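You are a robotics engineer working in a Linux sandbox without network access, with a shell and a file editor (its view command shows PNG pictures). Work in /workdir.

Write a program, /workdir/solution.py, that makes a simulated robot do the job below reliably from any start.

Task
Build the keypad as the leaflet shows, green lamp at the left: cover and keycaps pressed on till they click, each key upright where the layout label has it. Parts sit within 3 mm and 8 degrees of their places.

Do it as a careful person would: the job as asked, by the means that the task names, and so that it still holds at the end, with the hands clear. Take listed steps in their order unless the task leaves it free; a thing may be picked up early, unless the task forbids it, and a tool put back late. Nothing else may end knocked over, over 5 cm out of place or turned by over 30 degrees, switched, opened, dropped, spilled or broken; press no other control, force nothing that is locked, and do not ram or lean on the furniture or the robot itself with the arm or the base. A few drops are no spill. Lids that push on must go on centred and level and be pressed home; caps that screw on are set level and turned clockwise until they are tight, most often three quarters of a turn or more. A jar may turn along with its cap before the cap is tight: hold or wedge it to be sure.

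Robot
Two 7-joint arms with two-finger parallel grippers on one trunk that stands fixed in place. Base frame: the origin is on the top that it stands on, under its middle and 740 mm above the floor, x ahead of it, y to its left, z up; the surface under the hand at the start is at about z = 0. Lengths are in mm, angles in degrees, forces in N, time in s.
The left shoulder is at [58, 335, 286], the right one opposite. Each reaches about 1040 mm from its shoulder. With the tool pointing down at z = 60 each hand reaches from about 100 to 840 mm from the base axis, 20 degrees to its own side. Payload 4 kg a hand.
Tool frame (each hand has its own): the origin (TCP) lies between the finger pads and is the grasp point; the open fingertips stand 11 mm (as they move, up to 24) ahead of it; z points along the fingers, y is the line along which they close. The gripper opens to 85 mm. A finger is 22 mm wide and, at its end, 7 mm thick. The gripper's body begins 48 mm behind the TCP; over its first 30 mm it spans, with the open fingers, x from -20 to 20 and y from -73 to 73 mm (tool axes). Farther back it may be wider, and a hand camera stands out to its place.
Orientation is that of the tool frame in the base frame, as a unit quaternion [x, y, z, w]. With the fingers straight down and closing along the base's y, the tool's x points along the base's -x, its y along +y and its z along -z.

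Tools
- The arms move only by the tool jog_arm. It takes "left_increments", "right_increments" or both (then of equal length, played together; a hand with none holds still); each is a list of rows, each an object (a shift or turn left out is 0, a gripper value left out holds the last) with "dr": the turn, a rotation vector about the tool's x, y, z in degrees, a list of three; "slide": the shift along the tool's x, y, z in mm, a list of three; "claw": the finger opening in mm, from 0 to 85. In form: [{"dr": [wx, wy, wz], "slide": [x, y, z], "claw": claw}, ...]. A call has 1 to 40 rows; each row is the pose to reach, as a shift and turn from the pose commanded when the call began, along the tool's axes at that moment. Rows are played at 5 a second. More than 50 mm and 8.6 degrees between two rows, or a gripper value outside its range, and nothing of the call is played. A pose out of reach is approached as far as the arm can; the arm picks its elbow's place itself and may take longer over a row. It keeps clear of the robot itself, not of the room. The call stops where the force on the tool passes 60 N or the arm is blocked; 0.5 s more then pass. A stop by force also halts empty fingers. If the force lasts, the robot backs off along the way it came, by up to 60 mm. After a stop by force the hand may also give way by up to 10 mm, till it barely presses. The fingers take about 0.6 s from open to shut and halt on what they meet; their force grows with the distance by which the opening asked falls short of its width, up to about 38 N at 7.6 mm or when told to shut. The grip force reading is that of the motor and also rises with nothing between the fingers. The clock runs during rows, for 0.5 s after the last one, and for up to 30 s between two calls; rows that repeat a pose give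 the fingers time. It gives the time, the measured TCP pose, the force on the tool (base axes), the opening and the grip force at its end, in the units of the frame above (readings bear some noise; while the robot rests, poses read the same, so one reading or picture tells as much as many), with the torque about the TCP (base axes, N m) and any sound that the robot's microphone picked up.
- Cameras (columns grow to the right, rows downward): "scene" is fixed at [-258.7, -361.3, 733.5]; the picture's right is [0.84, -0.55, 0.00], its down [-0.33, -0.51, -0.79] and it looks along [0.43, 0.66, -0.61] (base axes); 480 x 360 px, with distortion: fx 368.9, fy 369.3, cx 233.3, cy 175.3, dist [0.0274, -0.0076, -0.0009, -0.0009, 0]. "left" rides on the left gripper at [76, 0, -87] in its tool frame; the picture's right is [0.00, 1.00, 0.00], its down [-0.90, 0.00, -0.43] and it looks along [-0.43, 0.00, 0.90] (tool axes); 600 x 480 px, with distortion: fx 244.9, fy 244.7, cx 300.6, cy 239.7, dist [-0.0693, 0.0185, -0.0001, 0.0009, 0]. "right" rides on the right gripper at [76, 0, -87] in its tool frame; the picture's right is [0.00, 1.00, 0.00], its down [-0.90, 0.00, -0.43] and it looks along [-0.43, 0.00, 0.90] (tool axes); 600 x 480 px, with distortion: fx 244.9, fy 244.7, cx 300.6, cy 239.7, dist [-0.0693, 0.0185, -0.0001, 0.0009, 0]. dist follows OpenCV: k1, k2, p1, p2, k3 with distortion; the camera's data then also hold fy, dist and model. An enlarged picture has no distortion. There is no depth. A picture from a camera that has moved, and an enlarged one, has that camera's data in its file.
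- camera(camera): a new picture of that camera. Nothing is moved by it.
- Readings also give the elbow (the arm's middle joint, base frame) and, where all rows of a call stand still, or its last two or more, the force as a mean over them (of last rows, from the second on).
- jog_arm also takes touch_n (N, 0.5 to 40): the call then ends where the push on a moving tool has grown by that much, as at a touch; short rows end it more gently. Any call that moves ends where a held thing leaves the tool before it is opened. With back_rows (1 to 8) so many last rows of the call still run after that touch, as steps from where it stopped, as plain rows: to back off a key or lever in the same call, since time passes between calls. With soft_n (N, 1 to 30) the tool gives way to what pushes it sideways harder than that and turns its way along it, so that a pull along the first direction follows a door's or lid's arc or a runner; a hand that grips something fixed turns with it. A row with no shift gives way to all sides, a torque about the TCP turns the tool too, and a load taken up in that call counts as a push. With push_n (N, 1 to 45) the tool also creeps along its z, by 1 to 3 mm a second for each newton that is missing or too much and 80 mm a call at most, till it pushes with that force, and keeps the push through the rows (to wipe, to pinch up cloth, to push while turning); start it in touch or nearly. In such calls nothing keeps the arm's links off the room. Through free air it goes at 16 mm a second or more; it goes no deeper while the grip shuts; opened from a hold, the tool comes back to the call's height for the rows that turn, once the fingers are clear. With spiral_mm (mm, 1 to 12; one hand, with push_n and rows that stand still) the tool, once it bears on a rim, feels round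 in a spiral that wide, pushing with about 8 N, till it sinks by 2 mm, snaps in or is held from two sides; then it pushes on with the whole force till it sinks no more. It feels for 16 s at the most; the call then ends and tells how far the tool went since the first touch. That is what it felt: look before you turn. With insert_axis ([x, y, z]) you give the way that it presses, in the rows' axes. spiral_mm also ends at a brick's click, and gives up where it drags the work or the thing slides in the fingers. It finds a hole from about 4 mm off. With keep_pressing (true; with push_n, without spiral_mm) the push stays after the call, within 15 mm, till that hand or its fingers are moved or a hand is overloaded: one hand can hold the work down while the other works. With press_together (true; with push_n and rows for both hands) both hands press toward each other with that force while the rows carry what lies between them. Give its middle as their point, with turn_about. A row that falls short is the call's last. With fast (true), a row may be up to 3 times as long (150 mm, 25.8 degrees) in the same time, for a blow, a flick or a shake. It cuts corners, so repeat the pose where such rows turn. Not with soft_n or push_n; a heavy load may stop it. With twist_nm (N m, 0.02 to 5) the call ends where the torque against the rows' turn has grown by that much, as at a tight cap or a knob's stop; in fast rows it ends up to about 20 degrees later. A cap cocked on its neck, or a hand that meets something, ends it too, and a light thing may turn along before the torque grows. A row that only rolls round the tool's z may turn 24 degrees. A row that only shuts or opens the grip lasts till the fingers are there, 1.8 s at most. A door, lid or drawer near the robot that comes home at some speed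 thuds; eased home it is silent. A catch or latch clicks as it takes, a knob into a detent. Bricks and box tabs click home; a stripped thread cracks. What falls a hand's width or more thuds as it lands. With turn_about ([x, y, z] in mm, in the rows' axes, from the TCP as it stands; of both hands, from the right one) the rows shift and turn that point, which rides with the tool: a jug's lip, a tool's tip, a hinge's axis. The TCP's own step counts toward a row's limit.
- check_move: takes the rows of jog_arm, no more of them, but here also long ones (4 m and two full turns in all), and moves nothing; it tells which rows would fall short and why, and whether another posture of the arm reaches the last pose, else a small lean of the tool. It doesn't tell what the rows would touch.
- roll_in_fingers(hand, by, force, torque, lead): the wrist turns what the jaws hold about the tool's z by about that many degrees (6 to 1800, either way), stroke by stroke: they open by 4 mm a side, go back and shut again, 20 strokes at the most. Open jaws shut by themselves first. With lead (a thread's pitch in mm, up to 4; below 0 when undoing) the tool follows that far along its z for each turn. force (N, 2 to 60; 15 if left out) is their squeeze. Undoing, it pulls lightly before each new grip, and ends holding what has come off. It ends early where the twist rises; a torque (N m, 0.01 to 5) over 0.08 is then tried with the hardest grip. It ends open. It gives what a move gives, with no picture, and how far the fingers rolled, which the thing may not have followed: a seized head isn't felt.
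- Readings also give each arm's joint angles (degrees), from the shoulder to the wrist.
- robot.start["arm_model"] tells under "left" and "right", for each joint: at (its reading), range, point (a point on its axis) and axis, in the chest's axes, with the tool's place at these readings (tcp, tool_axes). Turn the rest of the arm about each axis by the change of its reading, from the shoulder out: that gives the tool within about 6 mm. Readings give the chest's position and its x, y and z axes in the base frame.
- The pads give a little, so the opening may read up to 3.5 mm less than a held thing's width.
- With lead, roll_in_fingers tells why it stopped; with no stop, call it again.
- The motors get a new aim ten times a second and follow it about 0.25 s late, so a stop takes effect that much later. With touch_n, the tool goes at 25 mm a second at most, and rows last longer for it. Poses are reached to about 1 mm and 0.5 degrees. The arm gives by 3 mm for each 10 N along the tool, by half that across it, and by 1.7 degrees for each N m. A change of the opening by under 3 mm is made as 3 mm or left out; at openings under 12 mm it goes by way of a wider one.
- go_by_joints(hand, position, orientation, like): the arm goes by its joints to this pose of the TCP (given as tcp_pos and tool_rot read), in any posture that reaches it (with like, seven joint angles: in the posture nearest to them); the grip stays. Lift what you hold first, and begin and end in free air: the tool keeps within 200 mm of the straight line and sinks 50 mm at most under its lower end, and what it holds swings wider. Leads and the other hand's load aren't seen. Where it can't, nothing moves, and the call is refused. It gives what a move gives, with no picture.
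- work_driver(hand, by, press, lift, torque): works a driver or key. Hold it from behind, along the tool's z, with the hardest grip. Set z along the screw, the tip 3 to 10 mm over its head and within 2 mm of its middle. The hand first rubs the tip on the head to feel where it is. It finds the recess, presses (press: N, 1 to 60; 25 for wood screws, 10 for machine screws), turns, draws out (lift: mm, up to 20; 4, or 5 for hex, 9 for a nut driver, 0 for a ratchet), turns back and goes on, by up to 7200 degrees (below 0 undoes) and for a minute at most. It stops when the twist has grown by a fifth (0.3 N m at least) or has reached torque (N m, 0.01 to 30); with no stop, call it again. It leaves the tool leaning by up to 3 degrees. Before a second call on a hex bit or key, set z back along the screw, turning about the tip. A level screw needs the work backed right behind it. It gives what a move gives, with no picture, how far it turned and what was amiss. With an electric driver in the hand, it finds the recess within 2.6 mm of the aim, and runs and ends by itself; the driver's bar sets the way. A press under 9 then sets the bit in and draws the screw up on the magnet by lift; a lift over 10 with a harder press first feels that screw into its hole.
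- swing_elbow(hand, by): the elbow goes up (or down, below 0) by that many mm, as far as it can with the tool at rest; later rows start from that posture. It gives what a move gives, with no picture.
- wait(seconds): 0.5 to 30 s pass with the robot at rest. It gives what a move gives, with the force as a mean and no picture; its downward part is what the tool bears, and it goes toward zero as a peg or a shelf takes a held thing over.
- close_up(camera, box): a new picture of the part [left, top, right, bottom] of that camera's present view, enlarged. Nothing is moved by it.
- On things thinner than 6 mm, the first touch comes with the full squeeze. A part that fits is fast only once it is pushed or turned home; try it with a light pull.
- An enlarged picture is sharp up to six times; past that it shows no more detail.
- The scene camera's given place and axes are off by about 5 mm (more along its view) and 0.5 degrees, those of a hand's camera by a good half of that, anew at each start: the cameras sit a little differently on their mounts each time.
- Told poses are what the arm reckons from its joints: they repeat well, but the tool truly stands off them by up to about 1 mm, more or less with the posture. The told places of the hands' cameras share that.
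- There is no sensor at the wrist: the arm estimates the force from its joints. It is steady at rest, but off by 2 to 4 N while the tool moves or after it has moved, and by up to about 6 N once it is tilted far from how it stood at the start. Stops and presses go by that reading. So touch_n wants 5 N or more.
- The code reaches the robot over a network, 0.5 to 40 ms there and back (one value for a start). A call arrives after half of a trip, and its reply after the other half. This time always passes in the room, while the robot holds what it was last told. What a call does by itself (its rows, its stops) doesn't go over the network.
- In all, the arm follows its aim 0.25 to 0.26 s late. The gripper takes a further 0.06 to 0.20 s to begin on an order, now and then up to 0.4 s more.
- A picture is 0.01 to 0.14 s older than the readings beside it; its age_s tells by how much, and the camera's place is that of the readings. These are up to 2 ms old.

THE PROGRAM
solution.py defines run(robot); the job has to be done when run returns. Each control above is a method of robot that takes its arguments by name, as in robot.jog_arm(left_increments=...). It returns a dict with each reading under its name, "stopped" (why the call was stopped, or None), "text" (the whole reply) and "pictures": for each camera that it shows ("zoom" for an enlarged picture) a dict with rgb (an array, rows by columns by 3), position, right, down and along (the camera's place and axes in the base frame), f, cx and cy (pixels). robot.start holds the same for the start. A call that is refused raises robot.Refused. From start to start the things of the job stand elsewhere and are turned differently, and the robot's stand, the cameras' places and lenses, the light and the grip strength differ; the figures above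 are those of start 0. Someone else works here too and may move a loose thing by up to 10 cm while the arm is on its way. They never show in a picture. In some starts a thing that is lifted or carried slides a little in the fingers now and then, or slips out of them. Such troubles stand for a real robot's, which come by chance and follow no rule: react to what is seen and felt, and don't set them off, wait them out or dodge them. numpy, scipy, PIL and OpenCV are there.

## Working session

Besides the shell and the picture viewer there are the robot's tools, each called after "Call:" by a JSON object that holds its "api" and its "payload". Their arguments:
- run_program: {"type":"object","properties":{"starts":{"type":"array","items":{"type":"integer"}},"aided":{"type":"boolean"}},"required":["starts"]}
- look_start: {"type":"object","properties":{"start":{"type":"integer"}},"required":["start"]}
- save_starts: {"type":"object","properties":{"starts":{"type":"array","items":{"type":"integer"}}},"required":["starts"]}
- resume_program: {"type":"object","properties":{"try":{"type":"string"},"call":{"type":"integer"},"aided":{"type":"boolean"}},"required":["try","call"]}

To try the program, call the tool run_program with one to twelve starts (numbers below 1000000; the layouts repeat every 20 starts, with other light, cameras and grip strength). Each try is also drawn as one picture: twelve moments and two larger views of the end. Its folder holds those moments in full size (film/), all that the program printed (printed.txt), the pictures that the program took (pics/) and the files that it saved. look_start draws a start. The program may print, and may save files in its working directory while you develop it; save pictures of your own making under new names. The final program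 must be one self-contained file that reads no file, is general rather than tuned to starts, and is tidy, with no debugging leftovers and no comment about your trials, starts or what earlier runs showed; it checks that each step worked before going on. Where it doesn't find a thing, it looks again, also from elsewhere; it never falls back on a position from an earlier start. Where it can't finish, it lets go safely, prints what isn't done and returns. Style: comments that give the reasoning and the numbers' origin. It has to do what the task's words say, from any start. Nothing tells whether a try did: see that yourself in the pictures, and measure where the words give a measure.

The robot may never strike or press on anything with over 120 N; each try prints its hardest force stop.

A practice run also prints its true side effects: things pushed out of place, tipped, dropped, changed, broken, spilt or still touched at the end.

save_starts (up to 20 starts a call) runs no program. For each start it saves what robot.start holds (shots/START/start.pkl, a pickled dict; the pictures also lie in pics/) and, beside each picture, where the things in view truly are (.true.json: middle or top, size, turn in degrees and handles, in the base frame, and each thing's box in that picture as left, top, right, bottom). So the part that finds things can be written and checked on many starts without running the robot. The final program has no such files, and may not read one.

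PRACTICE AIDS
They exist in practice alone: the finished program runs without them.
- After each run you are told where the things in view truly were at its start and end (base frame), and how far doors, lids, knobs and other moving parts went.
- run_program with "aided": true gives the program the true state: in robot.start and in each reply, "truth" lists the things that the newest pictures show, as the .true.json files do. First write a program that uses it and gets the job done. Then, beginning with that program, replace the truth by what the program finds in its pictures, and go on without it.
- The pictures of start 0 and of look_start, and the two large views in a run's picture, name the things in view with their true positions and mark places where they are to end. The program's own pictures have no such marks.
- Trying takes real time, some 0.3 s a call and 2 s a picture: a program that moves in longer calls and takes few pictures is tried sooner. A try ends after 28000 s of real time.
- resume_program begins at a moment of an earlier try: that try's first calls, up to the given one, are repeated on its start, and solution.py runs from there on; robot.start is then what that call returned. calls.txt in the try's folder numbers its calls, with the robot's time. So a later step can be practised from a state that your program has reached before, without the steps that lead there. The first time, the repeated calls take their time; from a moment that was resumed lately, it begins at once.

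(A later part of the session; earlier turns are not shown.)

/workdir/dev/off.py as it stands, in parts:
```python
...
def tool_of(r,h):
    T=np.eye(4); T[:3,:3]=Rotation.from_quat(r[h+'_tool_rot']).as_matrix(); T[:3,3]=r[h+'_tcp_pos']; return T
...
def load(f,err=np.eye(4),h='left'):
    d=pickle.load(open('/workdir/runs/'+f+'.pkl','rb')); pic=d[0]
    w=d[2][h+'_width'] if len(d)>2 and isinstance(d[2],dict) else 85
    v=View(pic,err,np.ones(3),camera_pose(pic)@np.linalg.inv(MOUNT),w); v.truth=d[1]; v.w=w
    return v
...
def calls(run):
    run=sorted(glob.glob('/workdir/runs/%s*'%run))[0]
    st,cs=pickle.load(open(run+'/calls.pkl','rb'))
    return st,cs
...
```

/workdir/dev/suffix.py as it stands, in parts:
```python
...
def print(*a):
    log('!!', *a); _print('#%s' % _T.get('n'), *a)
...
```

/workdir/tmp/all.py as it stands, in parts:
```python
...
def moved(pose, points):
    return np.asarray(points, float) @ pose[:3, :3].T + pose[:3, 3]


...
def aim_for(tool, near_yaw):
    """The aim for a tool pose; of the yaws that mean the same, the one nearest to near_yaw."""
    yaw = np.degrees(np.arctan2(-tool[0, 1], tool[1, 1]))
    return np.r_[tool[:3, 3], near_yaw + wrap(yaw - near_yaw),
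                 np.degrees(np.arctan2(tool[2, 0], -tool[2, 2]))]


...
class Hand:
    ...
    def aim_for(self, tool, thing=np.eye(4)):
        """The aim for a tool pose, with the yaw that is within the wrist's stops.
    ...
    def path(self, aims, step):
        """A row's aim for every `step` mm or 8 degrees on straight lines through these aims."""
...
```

View /workdir/tmp/v.png

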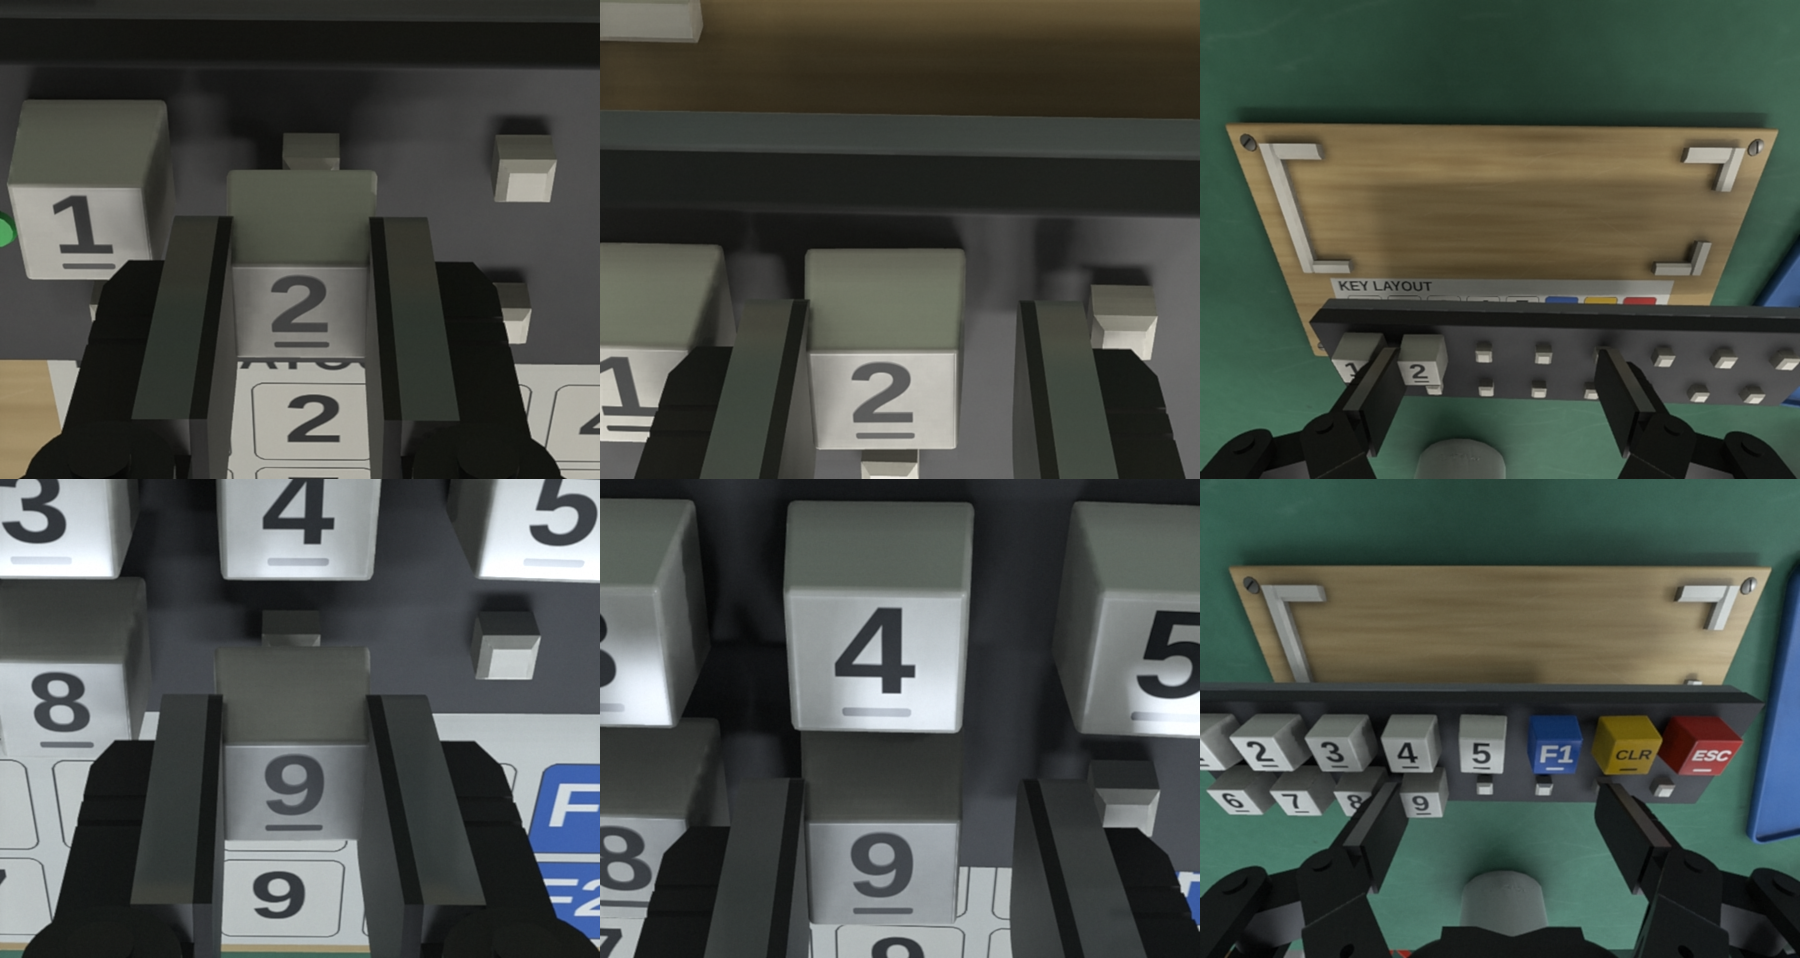

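```bash
cd /workdir && cat > tmp/k12.py <<'E'
import sys,collections; sys.path.insert(0,'/workdir/dev')
from off import *
rows=[]
for d in sorted(sum([glob.glob('/workdir/runs/%s*'%a) for a in sys.argv[1:]],[])):
    r=d.split('/')[-1]; st,cs=calls(r)
    for n,(name,kw,c) in enumerate(cs):
        if kw.get('touch_n')==6:
            h='left' if 'left_increments' in kw else 'right'
            if not 15<c[h+'_width']<19: continue
            T=tool_of(c,h); a=aim_for(T,-180); z0=cs[n-1][2][h+'_tcp_pos'][2]
            R=kw[h+'_increments']; depth=np.linalg.norm(R[-1]['slide']); low=z0-depth
            sp='spiral_mm' in cs[n+1][1]; e=cs[n+1][2]
            tip=moved(T,(0,0,22)); ks=[t for t in c.get('truth') or [] if 'keycap' in t['name']]
            k=min(ks,key=lambda t:np.linalg.norm(t['centre']-tip)) if ks else None
            cov=[t for t in c.get('truth') or [] if 'cover' in t['name']]
            off=None
            if k and cov:
                dd=np.array(k['centre'][:2])-cov[0]['centre'][:2]; off=np.array([abs(dd[0])-13.5,(dd[1]%27)-13.5])
            nb=sum(1 for t in ks if k and t is not k and abs(t['centre'][2]-38)<2 and np.linalg.norm(np.array(t['centre'][:2])-k['centre'][:2])<30 and abs((np.array(t['centre'][:2])-k['centre'][:2])@T[:2,1])>20)
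            rows.append(dict(r=r,n=n+1,touch=bool(c['stopped']),dz=a[2]-low,sp=sp,snap=sp and 'snap' in str(e.get('heard')),pitch=round(a[4]/2)*2,nb=nb,kz=k and k['centre'][2],off=off,
              dz2=(e[h+'_tcp_pos'][2]-low) if sp else None,w=c[h+'_width'],row=(c['stopped'] or '')[15:17],nrow=len(R)))
pickle.dump(rows,open('/workdir/tmp/k12.pkl','wb'))
g=collections.defaultdict(list)
for x in rows: g[x['pitch'],x['nb']].append(x)
for k,v in sorted(g.items()):
    print(k,len(v),'touch',sum(x['touch'] for x in v),'spiral',sum(x['sp'] for x in v),'snap',sum(x['snap'] for x in v),'key z at spiral',dict(collections.Counter(x['kz'] for x in v if x['sp'])),'no touch kz',dict(collections.Counter(x['kz'] for x in v if not x['touch'])))
E
python3 tmp/k12.py 075; python3 - <<'E'
import pickle,numpy as np
for x in pickle.load(open('/workdir/tmp/k12.pkl','rb')):
    if x['sp']: print(x['r'][9:],x['n'],'p',x['pitch'],'nb',x['nb'],'row',x['row'],x['nrow'],'dz %.1f -> %.1f'%(x['dz'],x['dz2']),'kz',x['kz'],x['off'],'snap'*x['snap'])
E
```

```text
(-32, 1) 5 touch 1 spiral 1 snap 0 key z at spiral {38.0: 1} no touch kz {39.0: 2, 40.0: 2}
(-22, 0) 3 touch 0 spiral 0 snap 0 key z at spiral {} no touch kz {38.0: 1, 40.0: 1, 39.0: 1}
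(-22, 1) 9 touch 4 spiral 2 snap 0 key z at spiral {41.0: 2} no touch kz {39.0: 2, 41.0: 3}
(-22, 2) 1 touch 0 spiral 0 snap 0 key z at spiral {} no touch kz {38.0: 1}
(-12, 0) 42 touch 12 spiral 10 snap 1 key z at spiral {42.0: 5, 41.0: 4, 38.0: 1} no touch kz {40.0: 6, 39.0: 12, 41.0: 8, 42.0: 1, 38.0: 3}
(-12, 1) 85 touch 25 spiral 15 snap 2 key z at spiral {42.0: 6, 41.0: 5, 38.0: 4} no touch kz {40.0: 26, 38.0: 10, 39.0: 14, 41.0: 9, 42.0: 1}
(-12, 2) 14 touch 3 spiral 2 snap 0 key z at spiral {38.0: 2} no touch kz {38.0: 11}
(10, 0) 8 touch 0 spiral 0 snap 0 key z at spiral {} no touch kz {39.0: 1, 42.0: 2, 41.0: 3, 40.0: 2}
(10, 1) 4 touch 1 spiral 1 snap 0 key z at spiral {42.0: 1} no touch kz {42.0: 1, 40.0: 1, 38.0: 1}
(10, 2) 2 touch 0 spiral 0 snap 0 key z at spiral {} no touch kz {38.0: 2}
(20, 0) 1 touch 0 spiral 0 snap 0 key z at spiral {} no touch kz {41.0: 1}
51 314 p -12 nb 0 row 10 12 dz 2.8 -> -0.1 kz 42.0 [1.5 1.5] 
51 334 p -12 nb 1 row 12 12 dz 1.9 -> -1.0 kz 42.0 [1.5 0.5] 
51 354 p -12 nb 1 row 11 12 dz 2.3 -> -0.7 kz 42.0 [0.5 0.5] 
51 375 p -12 nb 1 row 12 12 dz 1.6 -> -1.4 kz 41.0 [ 0.5 -0.5] snap
52 184 p -12 nb 0 row 11 12 dz 2.4 -> -0.7 kz 42.0 [ 1.5 -1.5] 
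53 185 p -12 nb 0 row 12 12 dz 1.8 -> 0.0 kz 41.0 [0.5 0.5] 
53 206 p -22 nb 1 row 11 11 dz 2.2 -> -0.6 kz 41.0 [-0.5 -0.5] 
53 246 p -12 nb 0 row 12 12 dz 2.6 -> -1.1 kz 41.0 [ 0.5 -0.5] snap
53 332 p -22 nb 1 row 12 12 dz 2.7 -> -0.7 kz 41.0 [-1.5 -0.5] 
55 176 p -12 nb 1 row 12 12 dz 1.8 -> -1.3 kz 41.0 [ 0.5 -0.5] snap
59 147 p -12 nb 0 row 12 12 dz 2.5 -> -0.7 kz 42.0 [-0.5  0.5] 
59 168 p -12 nb 1 row 11 11 dz 1.7 -> -0.7 kz 42.0 [-0.5  0.5] 
59 293 p -12 nb 0 row 11 11 dz 1.8 -> -0.5 kz 41.0 [ 0.5 -0.5] 
59 403 p -12 nb 2 row 12 12 dz 1.7 -> -1.1 kz 38.0 [-0.5 -0.5] 
60 369 p -12 nb 1 row 11 11 dz 2.1 -> -1.3 kz 42.0 [-0.5  0.5] 
60 426 p -12 nb 1 row 12 12 dz 1.8 -> -0.9 kz 42.0 [1.5 0.5] 
60 469 p -32 nb 1 row 11 11 dz 1.9 -> -0.9 kz 38.0 [ 0.5 -0.5] 
63 152 p -12 nb 0 row 11 12 dz 2.5 -> -0.6 kz 42.0 [ 0.5 -1.5] 
63 313 p 10 nb 1 row 11 11 dz 2.3 -> -0.6 kz 42.0 [-1.5  1.5] 
63 336 p -12 nb 1 row 12 12 dz 1.8 -> -0.9 kz 41.0 [0.5 0.5] 
63 372 p -12 nb 1 row 12 12 dz 2.0 -> -0.0 kz 41.0 [-0.5 -0.5] 
63 393 p -12 nb 1 row 11 13 dz 3.1 -> -0.3 kz 38.0 [ 0.5 -0.5] 
66 315 p -12 nb 0 row 12 12 dz 1.5 -> -0.7 kz 41.0 [-0.5  0.5] 
66 354 p -12 nb 1 row 11 12 dz 1.9 -> -0.8 kz 42.0 [0.5 0.5] 
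66 431 p -12 nb 2 row 12 12 dz 1.5 -> -0.1 kz 38.0 [ 0.5 -0.5] 
66 452 p -12 nb 1 row 11 11 dz 1.9 -> -0.8 kz 38.0 [-0.5 -0.5] 
76 313 p -12 nb 1 row 11 11 dz 1.6 -> -1.0 kz 41.0 [-0.5 -0.5] 
76 457 p -12 nb 1 row 11 11 dz 1.7 -> -0.9 kz 38.0 [-0.5 -0.5] 
89 336 p -12 nb 0 row 10 11 dz 2.1 -> -0.8 kz 42.0 [ 0.5 -0.5] 
89 458 p -12 nb 0 row 10 12 dz 1.9 -> -0.8 kz 38.0 [-0.5  0.5] 
89 479 p -12 nb 1 row 12 12 dz 2.0 -> -0.8 kz 38.0 [-0.5 -0.5] 
```

```bash
cd /workdir && python3 tmp/k12.py 053 068 075 >/dev/null; python3 - <<'E'
import pickle,numpy as np,collections
R=[x for x in pickle.load(open('/workdir/tmp/k12.pkl','rb'))]
print(len(R),'spirals',sum(x['sp'] for x in R),'snaps',[(x['r'][2:],x['n'],x['nb'],x['pitch'],round(x['dz2'],1)) for x in R if x['snap']])
g=collections.defaultdict(list)
for x in R:
    if x['off'] is not None and x['kz']!=38: g[float(abs(x['off']).max())].append(x)
for k,v in sorted(g.items()):
    t=[x for x in v if x['touch']]
    print('off',k,len(v),'touch',len(t),'dz pct',np.percentile([x['dz'] for x in t],[0,10,50,90,100]).round(1) if t else '', 'kz',sorted(collections.Counter(x['kz'] for x in v).items()),'no-touch dz',np.percentile([x['dz'] for x in v if not x['touch']] or [0],[10,50,90]).round(1))
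print([(x['r'][2:],x['n'],round(x['dz'],1),x['kz'],x['off'].tolist() if x['off'] is not None else None,x['dz2'] and round(x['dz2'],1)) for x in R if x['dz']>2.9])
E
grep -c "TOUCH\|x" /dev/null; grep -h "heard: snap" runs/0{53,68,75}*/log.txt | grep -c " w 1[5-8]\."; grep -h "heard: snap" runs/0{53,68,75}*/log.txt | grep " w 1[5-8]\." | grep -vc "went since"
```

```text
520 spirals 152 snaps [('3_start21', 365, 1, -12, np.float64(3.5)), ('3_start43', 362, 1, -12, np.float64(-1.5)), ('8_start40', 418, 1, -32, np.float64(-1.5)), ('8_start48', 247, 0, -12, np.float64(-1.8)), ('5_start51', 375, 1, -12, np.float64(-1.4)), ('5_start53', 246, 0, -12, np.float64(-1.1)), ('5_start55', 176, 1, -12, np.float64(-1.3))]
off 0.5 329 touch 99 dz pct [-0.4  1.1  1.8  2.3  5.9] kz [(39.0, 65), (40.0, 96), (41.0, 134), (42.0, 34)] no-touch dz [-0.3  0.4  1.6]
off 1.5 69 touch 48 dz pct [1.3 1.9 2.4 3.2 4.3] kz [(40.0, 6), (41.0, 14), (42.0, 45), (43.0, 4)] no-touch dz [0.  1.7 2.2]
off 3.5 1 touch 1 dz pct [4.5 4.5 4.5 4.5 4.5] kz [(44.0, 1)] no-touch dz [0. 0. 0.]
[('3_start20', 170, np.float64(3.3), 42.0, [1.5, 1.5], np.float64(-0.1)), ('3_start20', 316, np.float64(3.2), 43.0, [1.5, 0.5], np.float64(-0.7)), ('3_start20', 355, np.float64(3.4), 43.0, [-1.5, -0.5], np.float64(-0.4)), ('3_start21', 223, np.float64(3.3), 43.0, [-0.5, -1.5], np.float64(-0.8)), ('3_start21', 244, np.float64(3.2), 43.0, [-0.5, -1.5], np.float64(-0.5)), ('3_start21', 266, np.float64(3.0), 42.0, [-0.5, -1.5], np.float64(-0.5)), ('3_start21', 365, np.float64(5.9), 40.0, [-0.5, 0.5], np.float64(3.5)), ('3_start30', 168, np.float64(4.3), 41.0, [1.5, 0.5], np.float64(2.1)), ('3_start33', 462, np.float64(4.0), 41.0, [0.5, -0.5], np.float64(1.4)), ('3_start38', 481, np.float64(3.6), 38.0, [-0.5, -0.5], np.float64(-0.3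)), ('3_start43', 203, np.float64(2.9), 42.0, [1.5, -1.5], np.float64(-0.5)), ('3_start43', 265, np.float64(3.2), 42.0, [-0.5, -1.5], np.float64(-0.4)), ('3_start43', 402, np.float64(3.2), 38.0, [-0.5, -0.5], np.float64(-0.5)), ('8_start40', 168, np.float64(3.0), 42.0, [0.5, 1.5], np.float64(-0.3)), ('8_start67', 240, np.float64(4.5), 44.0, [-1.5, 3.5], np.float64(-0.5)), ('5_start63', 393, np.float64(3.1), 38.0, [0.5, -0.5], np.float64(-0.3))]
0
7
0
```

```bash
cd /workdir && wc -l src/*.py && cat src/40_job.py
```

```text
  157 src/10_head.py
  461 src/20_vision.py
  372 src/30_hand.py
  671 src/40_job.py
 1661 total
# ------------------------------------------------------------------ gripping

@dataclass(frozen=True)
class Hold:
    """How a part is taken by its sides."""
    wide: float     # opening to come down over it
    shut: float     # opening asked for
    held: float     # opening that then reads
    loose: float    # opening to let go
    corner: float   # height of the fingertips' lowest corner over its underside
    looks: tuple    # heights of its underside for the looks before it is set down
    low: float      # the same when it is let go


HOLDS = {
    # Rigid parts get the full 38 N, with the fingertips just clear of the table.
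    PLATE: Hold(63, 45, 56, 64, 2.0, (31, 21), 10.5),
    COVER: Hold(63, 45, 56, 64, 2.5, (40, 30), 19.5),
    # 3 mm under its width gives 18 N, which doesn't buckle it. The rack leaves room
    # under the sheets; over the plate the fingertips stop just short of its rim.
    CIRCUIT: Hold(58, 46, 49, 58, -4.0, (40, 29.5), 24.7),
    # The rubber only bears its weight when squeezed to half its width. Its holes are
    # then too narrow for the pins, so it is let go just above them and spreads as it falls.
    DOMES: Hold(58, 24, 25, 62, -4.5, (40, 28.7), 28.7),
    # Held high, and opened by little, the fingers stay clear of the neighbours 9 mm away.
    KEY: Hold(32, 0, 17, 22, 6.5, (41,), 32.0),
}


def tool_on(turn, pitch, along, corner, opening):
    """The tool's pose on a thing, with the fingertips `along` mm from its middle toward the camera.

    The fingertips are 22 mm wide; when pitched, one corner leads.
    """
    axes, tip = tool_axes(turn, pitch), tip_ahead(opening)
    sin, cos = np.sin(np.radians(pitch)), np.cos(np.radians(pitch))
    x, y, _ = -along * frame(yaw=turn)[:3, 0] - axes @ (-11 * sin, 0, tip)
    return tool_at([x, y, corner + tip * cos + 11 * abs(sin), turn, pitch])


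def grips_on(part):
    """The ways to take a part, each with a cost (as rows of travel) for being less sure."""
    hold = HOLDS[part]
    if part is KEY:
        # The more the hand leans toward its camera, the flatter that sees the legend.
        pitches = {10: 0, -12: 0, 20: 5, -22: 10, 30: 14, -32: 25}
        return [(cost, tool_on(turn, pitch, 0, hold.corner, hold.held))
                for turn in (0, 90, 180, 270) for pitch, cost in pitches.items()]
    # 42 mm from the middle is between the rack's bars, and from there the camera
    # sees both ends of the part if the hand leans back by about 20 degrees. The place
    # nearer the middle is for a part that has come to lie against something.
    pitches = {-20: 0, -12: 6, -28: 12, -4: 14, 8: 22, 18: 28, -34: 30}
    places = {42: 0, 14: 35}
    return [(pitches[pitch] + places[along], tool_on(turn, pitch, along, hold.corner, hold.held))
            for turn in (0, 180) for pitch in pitches for along in places]


def kinship(grip, other):
    """1 if two grips put the fingers in the same place, 2 if they are the same, else 0."""
    apart = np.linalg.norm(moved(grip - other, (0, 0, tip_ahead(49))))
    return int(apart < 10) + np.allclose(grip, other)


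def fingertip_on(turn, pitch):
    """The pose of the shut fingers with their tip on a point: its leading corner, if they lean."""
    sin, cos = np.sin(np.radians(pitch)), np.cos(np.radians(pitch))
    return tool_on(turn, pitch, np.sign(pitch) * 11 * (1 - abs(sin)) * cos, 0, 0)


def balls_round(part, grip):
    """Balls in the tool's frame that enclose a part held by this grip."""
    reach = part.half[0] - part.half[1] / 2
    centres = grid(np.linspace(-reach, reach, 7), [0], part.top / 2)[0]
    return np.c_[moved(np.linalg.inv(grip), centres), np.full(7, 1.25 * part.half[1])]


# ------------------------------------------------------------------- the job

TRIES = 10


class Builder:
    def __init__(self, robot):
        self.link = Link(robot)
        self.hands = [Hand(self.link, side) for side in ("left", "right")]
        self.hand = self.hands[0]   # the one at work; the other is parked
        self.jig = None             # roughly; each hand has its own finer pose for it
        self.keypad = NEST          # the keypad's middle on the jig
        self.legends = None
        self.overviews = []         # wide pictures, the newest first
        self.places = {}            # where each long part was last seen or put
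        self.keys = {}              # the same for each slot's key
        self.looked_in_vain = []    # slots and poses at which their key was not seen from close by
        self.tray = None
        self.taken = None           # the part in the hand, and the aim and the snaps at its pick-up
        self.failed = []            # the grips that have been used in the present step
        self.snaps = 0              # how many there were before that step

    # --- looking

    def take(self, hand):
        """Makes this the hand at work."""
        if hand is not self.hand:
            self.hand.park()
            self.hand = hand
        if hand.jig is None and self.jig is not None:
            self.calibrate()

    def look(self, points, distance, unlike=(), zoom=True):
        """A picture of these points from above, by the hand at work if it can; else None."""
        for hand in sorted(self.hands, key=lambda hand: hand is not self.hand):
            aim = hand.vantage(points, distance, unlike)
            if aim is not None:
                self.take(hand)
                hand.travel(aim, claw=85)
                return hand.picture(points if zoom else None)
        return None

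    def overview(self, x, y):
        area = grid([x - 110, x + 110], [y - 250, y + 250]).reshape(-1, 3)
        view = self.look(area, 400, zoom=False)
        if view is not None:
            self.overviews.insert(0, view)
        return view

    def find_jig(self):
        """Looks along the table, at the distance where the arms work best."""
        for x, y in itertools.product((280, 430, 150), (330, -30, 680, -380)):
            view = self.overview(x, y)
            for pose in search(view, JIG, 0, (x, y), 400) if view else ():
                self.jig = pose
                for hand in self.hands:     # the leaflet's foot is 155 mm or more behind the nest
                    hand.leaflet = (pose @ NEST)[0, 3] + 155
                return
        raise Stuck("the jig was not found")

    def calibrate(self):
        """Calibrates the camera of the hand at work on the jig, and reads the label."""
        hand, aims = self.hand, []

        def view_of(points, distance, lean):
            aim = hand.vantage(points.reshape(-1, 3), distance, aims, lean)
            if aim is None:
                return None
            aims.append(aim)
            hand.travel(aim, claw=85)
            return hand.picture(points.reshape(-1, 3))

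        for _ in range(4):
            whole = view_of(moved(self.jig, JIG.box(12)), 230, 10)
            # With the keypad in its nest, search() can no longer tell the jig's way round.
            sighting = whole and next(search(whole, JIG, 0, self.jig[:3, 3], 30),
                                      refine(whole, JIG, self.jig))
            if sighting is not None:
                break
        else:
            raise Setback(f"the {hand.side} camera gets no good view of the jig")
        jig = frame(*sighting[:2, 3], 0, numbers(sighting)[3])
        # Close views of its two ends, some leaning, tell the camera's turn from the jig's.
        views = [view_of(moved(jig, grid([70 * end, 155 * end], [-85, 85], JIG.top)), 130, lean)
                 for end, lean in ((-1, 10), (-1, -16), (1, -16), (1, 10))]
        views = [whole, *filter(None, views + [view_of(moved(jig, JIG.box(12)), 230, 10)])]
        hand.mount_error, jig = calibrate(views, sighting)

        # The blank head of the label shows what this camera makes of white.
        blank = moved(jig, grid(np.linspace(-20, 100, 25), [-14, -17], JIG.top))
        for view in views:
            view.pose = view.told @ hand.mount_error
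        whites = np.vstack([view.colours(blank)[view.shows(blank)] for view in views])
        hand.gain = hand.gain * PAPER / np.median(whites, axis=0)
        if self.legends is None:
            aims.clear()
            self.legends = Legends(view_of(moved(jig, LABEL[:, :3]), 150, 10) or whole, jig)
        hand.jig = self.jig = jig

    def leads(self, part):
        """Poses at which a long part may lie, either way round.

        First the last known, then those in old and in new overviews.
        """
        if part in self.places:
            yield self.places[part]
        middle = self.places.get(part, self.jig)[:2, 3]
        spots = [middle] + sorted(
            (np.array([x, self.jig[1, 3] + y]) for x in (100, 340) for y in (-250, 0, 250, 480)),
            key=lambda spot: np.linalg.norm(spot - middle))
        old = [] if part in self.places else list(self.overviews)
        for view in itertools.chain(old, (self.overview(*spot) for spot in spots)):
            for level in self.levels(part) if view else ():
                yield from filter(self.is_no_decoy, search(
                    view, part, level, self.jig[:3, 3] + (0, 100, 0), 520, refine))

    def is_no_decoy(self, pose):
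        """The label, the robot's foot and the other kit beyond the tray can pass for a long part.

        So can a wider thing, which then seems to float above the rack's height.
        """
        x, y, z = between(self.jig, pose)[:3, 3]
        return not (abs(x) < 20 and abs(y + 41) < 12) and pose[0, 3] > -70 and x < 380 and z < 44

    def levels(self, part):
        """Heights to try: as laid out; once handled, also on the table, the jig and the rack."""
        if part not in self.places:
            return [part.store]
        return sorted((0, 14, 26), key=lambda level: abs(level - self.places[part][2, 3]))

    def recognise(self, view, part, lead):
        """A long part's pose in a picture from close above a lead, or None."""
        def candidates():
            yield confirm(view, part, lead)
            yield from search(view, part, lead[2, 3], lead[:3, 3], 110)
            if part in self.places:     # it has been handled, and may have fallen
                yield confirm(view, part, leaning(view, part, lead))

        for pose in candidates():
            if pose is None or not self.is_no_decoy(pose):
                continue
            # Gloss and shade can make the plate and the circuit sheet equally bright.
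            if part in (DOMES, COVER) or is_printed(view, part, pose) == (part is CIRCUIT):
                return pose
        return None

    def find(self, part):
        """A long part's pose, and the picture from close above that shows it."""
        looks = []      # a second look at the same spot is from another side, because of gloss
        for pose in self.leads(part):
            for _ in range(2):      # a part that the picture cuts off gets a look of its own
                unlike = [aim for spot, aim in looks if np.linalg.norm(spot - pose[:3, 3]) < 30]
                view = self.look(moved(pose, part.box(22)), 170, unlike)
                looks.append((pose[:3, 3], self.hand.aim))
                pose = view and self.recognise(view, part, pose)
                if pose is None:
                    break
                if view.shows(moved(pose, part.outline[:, :3])).mean() > 0.9:
                    self.places[part] = pose
                    return pose, view
        raise Stuck(f"the {part.name} was not found")

    # --- handling

    def plan(self, part, grips, *poses):
        """Of these grips the best one with which a hand can bring a part through these poses."""
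        choices = []
        for hand, (cost, grip) in itertools.product(self.hands, grips):
            aims = np.array([hand.aim_for(pose @ grip) for pose in poses])
            room = min(hand.margins(raised(aims, up)).min() for up in (0, 40))
            if room > -10:      # at a pinch: every margin has 15 mm or more to spare
                cost += (0.3 * hand.effort(np.vstack([hand.aim, aims[:-1]]), aims).sum()
                         + 0.5 * max(30 - room, 0) + 60 * (room < 0) + 40 * (hand is not self.hand)
                         + 20 * sum(kinship(grip, other) for other in self.failed))
                choices.append((cost, hand, grip, aims))
        for _, hand, grip, aims in sorted(choices, key=lambda choice: choice[0]):
            aims[:, 2] = FREE_HEIGHT
            if hand.route(aims[0], aims[-1], balls_round(part, grip)) is not None:
                return hand, grip
        raise Setback(f"no hand can reach the {part.name} and its place")

    def seize(self, part, grip, pose):
        """Comes down over a part from just above, grips it and lifts it.

        Gives the grip as it came about.
        """
        hand, hold = self.hand, HOLDS[part]
        aim = hand.aim_for(pose @ grip)
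        if not hand.go(raised(aim, 16), aim, step=3, touch_n=9):
            if hand.aim[2] > aim[2] + 2:
                raise Setback(f"the fingers met something over the {part.name}")
            hand.lift(1.0)
        self.taken, hand.load = (part, hand.aim, self.link.snaps), balls_round(part, grip)
        hand.claw(hold.shut)
        self.check_grip(part)
        # Closing, the fingers draw the part to their middle and square to them.
        slip = between(hand.tool @ np.linalg.inv(grip), pose)[:3, 3]
        slip -= grip[:3, 1] * (slip @ grip[:3, 1])
        hand.lift(12, step=4)
        self.check_grip(part)
        return between(frame(*slip), grip)

    def check_grip(self, part):
        # The dome sheet's squeeze is under 7 N; the others hold the fingers apart.
        gap = self.hand.reading("width") - HOLDS[part].held
        if abs(gap) > 2.5 or self.hand.reading("grasp_force") < 2.5:
            raise Setback(f"the {part.name} is not in the fingers")

    def let_go(self, part):
        self.hand.claw(HOLDS[part].loose)
        self.taken, self.hand.load = None, np.zeros((0, 4))

    def recover(self):
        """Empties the hand safely: what it still holds goes back to where it was taken.

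        A part that has snapped home meanwhile stays, as it would take the keypad along.
        """
        hand = self.hand
        if self.taken:
            part, aim, snaps = self.taken
            if self.link.snaps == snaps:
                with contextlib.suppress(Setback):
                    self.check_grip(part)
                    hand.travel(raised(aim, 12))
                    hand.feel_down(12)
            self.let_go(part)
        hand.lift(max(FREE_HEIGHT - hand.aim[2], 1))

    def persist(self, what, step):
        """Repeats a step till it finds its work done."""
        self.failed, self.snaps = [], self.link.snaps
        for _ in range(TRIES):
            try:
                if step():
                    return
< truncated lines 318-386 >
...(abs(pins[:, :2]) < part.half).all():
            self.coax(part, off)
        elif part in SHEETS and (abs(off[:2]) < (150, 50)).all():
            # It has fallen onto the keypad: the fingers must miss the layer under it.
            self.carry(part, pose, max(0.5 - off[2] - HOLDS[part].corner, 0))
        else:
            self.carry(part, pose)
        return False

    def carry(self, part, pose, higher=0.0):
        """Takes a long part where it was seen, `higher` than usual, and lays it in its place."""
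        grips = [(cost, frame(z=higher) @ grip) for cost, grip in grips_on(part)]
        hand, grip = self.plan(part, grips, pose, self.jig @ self.keypad @ frame(z=part.seat))
        self.take(hand)
        self.failed.append(grip)
        hand.travel(raised(hand.aim_for(pose @ grip), 24), claw=HOLDS[part].wide)
        pose = measure(hand.picture(moved(pose, part.box(15))), part, pose, (4, 4, 2, 2, 1, 1), 5)
        if pose is None:
            raise Setback(f"the {part.name} is no longer where it was")
        self.set_down(part, self.seize(part, grip, pose))

    def set_down(self, part, grip):
        """Carries a long part to its place, and lowers it from look to look."""
        hand, hold = self.hand, HOLDS[part]
        width = hold.held / 49 if part is DOMES else 1.0
        jig = hand.jig
        hand.travel(hand.aim_for(jig @ self.keypad @ frame(z=hold.looks[0]) @ grip))
        for height in hold.looks:
            place = self.keypad @ frame(z=height)
            for _ in range(3):
                was = hand.aim_for(jig @ place @ grip, np.linalg.inv(grip))
                if abs(was - hand.aim).max() > 2:
                    hand.go(was)
                self.check_grip(part)
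                view = hand.picture(moved(jig @ place, part.box(30)))
                pose = measure(view, part, view.tool @ np.linalg.inv(grip), (4, 2, 3, 2, 3, 2),
                               8 if part in SHEETS else 6, width)
                if pose is None:
                    raise Setback(f"the {part.name} is not seen in the fingers")
                view.blinds.append((pose, *part.box(2)[[0, -1]]))
                jig, grip = sight_jig(view, jig), between(pose, view.tool)
                aim = hand.aim_for(jig @ place @ grip, np.linalg.inv(grip))
                if abs(aim - was).max() < 2:
                    break
        hand.settle(aim)
        if hold.low < height:
            hand.feel_down(height - hold.low + hand.aim[2] - aim[2])
        self.let_go(part)
        self.places[part] = jig @ self.keypad @ frame(z=part.seat)
        hand.lift(15, step=5)

    def coax(self, sheet, off):
        """Slides a sheet that hangs on its pins toward its place with a fingertip, to fall in.

        Lying on the plate it is too thin to be picked up again. If it is turned, the
        finger goes on the end that is further off. It stands between four domes, and
        has to push them with its broad side: the narrow one slips through.
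        """
        x = 0 if abs(off[3]) < 0.4 else 3 * KEY_PITCH * np.sign(off[1] * off[3])
        lying = self.keypad @ frame(z=sheet.seat) @ frame(*off)
        # The pins are on the far side, so the near edge is down, and stays put as the sheet falls.
        edge = (x, -sheet.half[1], 0)
        way = (moved(self.keypad, edge) - moved(lying, edge)) * (1, 1, 0)
        aim = self.fingertip_over(frame(*moved(lying, (x, 0, sheet.top))),
                                  (0, 180) if abs(way[1]) > abs(way[0]) else (90, 270), [0])
        hand = self.hand
        hand.settle(raised(aim, 6))
        # The smooth sheet is dragged with about 4 N on it. The rubber is only pushed
        # sideways: pressed down while it is tilted, it may wedge itself in the other.
        hand.lift(-7.5 if sheet is CIRCUIT else -5.5, step=1)
        # 2.5 mm more for the finger's play between the domes and for the arm's give. Downhill
        # it meets only the domes' narrow tops, which takes 2 mm more at a slope of 1 in 5.
        slope = max(unit(way) @ lying[:3, 2], 0)
        way += (2.5 + 10 * slope) * unit(way)
        way[2] = -slope * np.linalg.norm(way)
        hand.shift(hand.jig[:3, :3] @ way, step=np.linalg.norm(way) / 11)
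        hand.lift(20, step=5)

    def close_cover(self):
        """Lays the cover and presses its middle till it clicks and stays, or else lays it anew."""
        if not self.lay(COVER):
            return False
        if self.press_home(frame(z=COVER.seat + COVER.top + 1), 1):
            return True
        self.carry(COVER, self.find(COVER)[0])
        return False

    def follow_cover(self):
        """Finds the stems again: being pressed on shifts the cover by up to 2 mm."""
        _, off = self.offset(COVER)
        if (abs(off[:4]) > 4).any():
            raise Setback("the cover is not seen in its place")
        self.keypad = self.keypad @ frame(*off[:2], 0, off[3])
        return True

    # --- the keys

    def find_tray(self):
        """The middle of the largest patch of the tray's blue beside the jig."""
        points = moved(self.jig, grid(range(-480, 480, 6), range(-300, 300, 6), KEY.store))
        x, y, _ = self.jig[:3, 3]
        for side in (-300, 300):
            self.overview(x, y + side)
            blue = np.max([likeness(view.colours(points), TRAY_BLUE) * view.shows(points)
                           for view in self.overviews], axis=0)
            # In a square of its size, the tray gives a share of 0.15 or more, blue print 0.01.
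            share = cv2.GaussianBlur(cv2.blur(blue, (41, 41)), (0, 0), 3)
            if share.max() > 0.05:
                break
        return points[np.unravel_index(share.argmax(), share.shape)]

    def floor_round(self, spot):
        """A grid of points at the height at which a loose key would stand on each."""
        ticks = np.arange(-170, 170, 0.7)
        floor = grid(spot[0] + ticks, spot[1] + ticks, KEY.store)
        for pose, part, level in ((self.jig, JIG, JIG.top),
                                  (self.jig @ self.keypad, COVER, KEY.seat + 1)):
            on_part = (abs(moved(np.linalg.inv(pose), floor)[..., :2]) < part.half).all(axis=-1)
            floor[on_part, 2] = level
        return floor

    def find_key(self, slot):
        """Looks for a slot's key, from two sides because of gloss, and notes all keys seen."""
        if self.tray is None:
            self.tray = self.find_tray()
        last = self.keys.pop(slot)[:3, 3] if slot in self.keys else self.tray
        # Each spot with half the side of the square to be seen: the tray whole, then
        # its quarters from closer by, the jig, and the table round about.
        spots = [(last, 115), (self.tray, 115),
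                 *((self.tray + 75 * frame(yaw=turn)[:3, 0], 65) for turn in range(45, 360, 90)),
                 (self.jig[:3, 3], 115),
                 *((last + 190 * frame(yaw=turn)[:3, 0], 115) for turn in range(0, 360, 60))]
        for spot, half in spots:
            aims = []
            square = grid((-half, half), (-half, half), KEY.store + KEY.top) + (*spot[:2], 0)
            for _ in range(2):
                view = self.look(square.reshape(-1, 3), 2.2 * half, aims)
                if view is None:
                    break
                aims.append(self.hand.aim)
                self.note_keys(view, spot)
                if slot in self.keys:
                    return
        raise Stuck("a keycap was not found standing upright")

    def note_keys(self, view, spot):
        """Notes the keys that a view shows round a spot; the label's own print doesn't count."""
        found = [(agreement, doubt, poses)
                 for agreement, doubt, poses in self.legends.scan(view, self.floor_round(spot))
                 if (abs(between(self.jig, poses[0])[:2, 3] - (0, -41)) > (126, 45)).any()]
        if not found:
            return
        scores = np.array([agreement - doubt for agreement, doubt, _ in found])
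        # From afar, other print can pass for a key: each close look in vain counts against a spot.
        for slot, pose in self.looked_in_vain:
            scores[:, slot] -= [0.05 * (np.linalg.norm((poses[slot] - pose)[:2, 3]) < 10)
                                for _, _, poses in found]
        # Keys score 0.75 to 0.95, the tray's rim and other lines under 0.65.
        scores *= scores > np.maximum(0.7, scores.max(axis=1, keepdims=True) - 0.02)
        for index, slot in zip(*linear_sum_assignment(scores, maximize=True)):
            if scores[index, slot] > 0:
                self.keys[slot] = found[index][2][slot]

    def read_key(self, view, slot, guess, radius, swing, known=True):
        """The pose of a slot's key near a guess, or None.

        A legend agrees by 0.7 or more even under gloss, other things by 0.5 at the
        most. Gloss can hide colour and bar, so they don't count for a `known` key.
        """
        agreement, doubt, poses = self.legends.match(view, guess, radius, swing)
        scores = agreement - (0 if known else doubt)
        return poses[slot] if scores[slot] > max(0.58, scores.max() - 0.03) else None

    def bring_key(self, slot):
        """Takes a slot's key and leaves it resting on its stem."""
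        hold, place = HOLDS[KEY], self.keypad @ stem_of(slot)
        hand, grip = self.plan(KEY, grips_on(KEY), self.keys[slot], self.jig @ place)
        self.take(hand)
        self.failed.append(grip)
        hand.travel(raised(hand.aim_for(self.keys[slot] @ grip), 20),
                    claw=hold.loose if self.on_stem(slot) else hold.wide)
        view = hand.picture(moved(self.keys[slot], KEY.box(14)))
        pose = self.read_key(view, slot, self.keys[slot], 8, 18, known=False)
        if pose is None:
            self.looked_in_vain.append((slot, self.keys[slot]))
            self.find_key(slot)
            raise Setback("the keycap is not seen where it was")
        grip = self.seize(KEY, grip, pose)

        hover = hand.jig @ place @ frame(z=hold.looks[0] - KEY.seat)
        hand.travel(hand.aim_for(hover @ grip))
        self.check_grip(KEY)
        view = hand.picture(moved(hover, KEY.box(14)))
        held = view.tool @ np.linalg.inv(grip)
        pose = self.read_key(view, slot, held, 8, 12)
        if pose is not None:    # else gloss hides it; the fingers' opening tells that it is there
            # The fingers keep it square, but it may slide. Having slid down, it seems to have
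            # come toward the camera; it is really further along the line of sight.
            sight = moved(pose, (0, 0, KEY.top)) - view.pose[:3, 3]
            nearer = max((held - pose)[:2, 3] @ sight[:2], 0)
            held[:3, 3] = pose[:3, 3] + sight * nearer / (sight[:2] @ sight[:2])
            grip = between(held, view.tool)
        low = raised(hand.aim_for(hover @ grip), hold.low - hold.looks[0])
        hand.settle(raised(low, 7))
        # The socket takes the stem from 2 mm off. Further off, the key bears on
        # the stem's top 4 mm too early, and has to feel its way on.
        if hand.feel_down(hand.aim[2] - low[2]) and hand.aim[2] > low[2] + 1.5:
            hand.feel_round()
            if hand.aim[2] > low[2] + 3 and self.link.snaps == self.snaps:
                raise Setback("the keycap does not go onto its stem")
        self.let_go(KEY)
        self.keys[slot] = hand.jig @ place @ frame(z=1)
        hand.lift(18, step=6)

    def on_stem(self, slot):
        """Whether a slot's key was last seen or put on its stem."""
        off = numbers(between(self.jig @ self.keypad @ stem_of(slot), self.keys[slot]))
        return (abs(off[:4]) < (5, 5, 5, 12)).all()

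    def seen_on_stem(self, view, slot):
        """How far from its stem this view shows a slot's key upright, or None if it doesn't."""
        stem = self.hand.jig @ self.keypad @ stem_of(slot) @ frame(z=0.5)
        pose = self.read_key(view, slot, stem, 4, 12)
        return None if pose is None else between(stem, pose)[:2, 3]

    def missing(self, slots):
        """Those slots whose key is not seen on its stem from any of three sides."""
        keys, aims = moved(self.jig @ self.keypad @ frame(z=KEY.seat), COVER.box(10)), []
        while slots and len(aims) < 3:
            view = self.look(keys, 150, aims)
            aims.append(self.hand.aim)
            slots = [slot for slot in slots if not view or self.seen_on_stem(view, slot) is None]
        return slots

    def mount(self, slot):
        """Brings a slot's key unless it is on its stem, looks at it there and presses it home."""
        if slot not in self.keys:
            self.find_key(slot)
        off = None
        if not self.on_stem(slot):
            self.bring_key(slot)
            off = self.seen_on_stem(self.hand.picture(moved(self.keys[slot], KEY.box(14))), slot)
        if off is not None:
            # Each key shows where the stems really are, to 0.5 mm; the next ones profit by it.
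            self.keypad = self.keypad @ frame(*0.4 * off)
        elif self.missing([slot]):
            self.find_key(slot)
            raise Setback("the keycap is not seen on its stem")
        # A key that may have clicked is not pulled at. If a click is still wanting then,
        # the presses on the next keys go on trying for it.
        if (self.press_home(stem_of(slot) @ frame(z=KEY.top + 1), slot + 2)
                or self.link.snaps > self.snaps):
            return True
        self.bring_key(slot)
        return False

    def steps(self):
        """The leaflet's steps: a name and a function for persist() each."""
        yield "calibrating on the jig", lambda: self.calibrate() is None
        for part in (PLATE, CIRCUIT, DOMES):
            yield f"laying the {part.name}", partial(self.lay, part)
        yield "laying and pressing the cover", self.close_cover
        yield "checking the cover", self.follow_cover
        for slot, (row, column) in enumerate(SLOTS):
            yield f"key {column + 1} of the {('far', 'near')[row]} row", partial(self.mount, slot)

    def verdict(self):
        """A last look at all keys, and a count of the clicks."""
        wrong = [slot + 1 for slot in self.missing(range(len(SLOTS)))]
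        if wrong:
            return f"Not done: keys {wrong}, in the leaflet's order, are not seen in their places."
        if self.link.latched <= len(SLOTS):
            return "Not done: the cover or a key was not heard to click and stay."
        return "The keypad is built."


def run(robot):
    builder = Builder(robot)
    step = "finding the jig"
    try:
        builder.hands[1].park()
        builder.find_jig()
        for step, work in builder.steps():
            builder.persist(step, work)
        print(builder.verdict())
    except (Stuck, Setback) as reason:
        print(f"Stopped: {reason}. Not done: {step}, and all that follows it.")
    try:
        builder.recover()
        builder.hand.park()
    except Setback as reason:
        print(f"The hand is not parked: {reason}")
```

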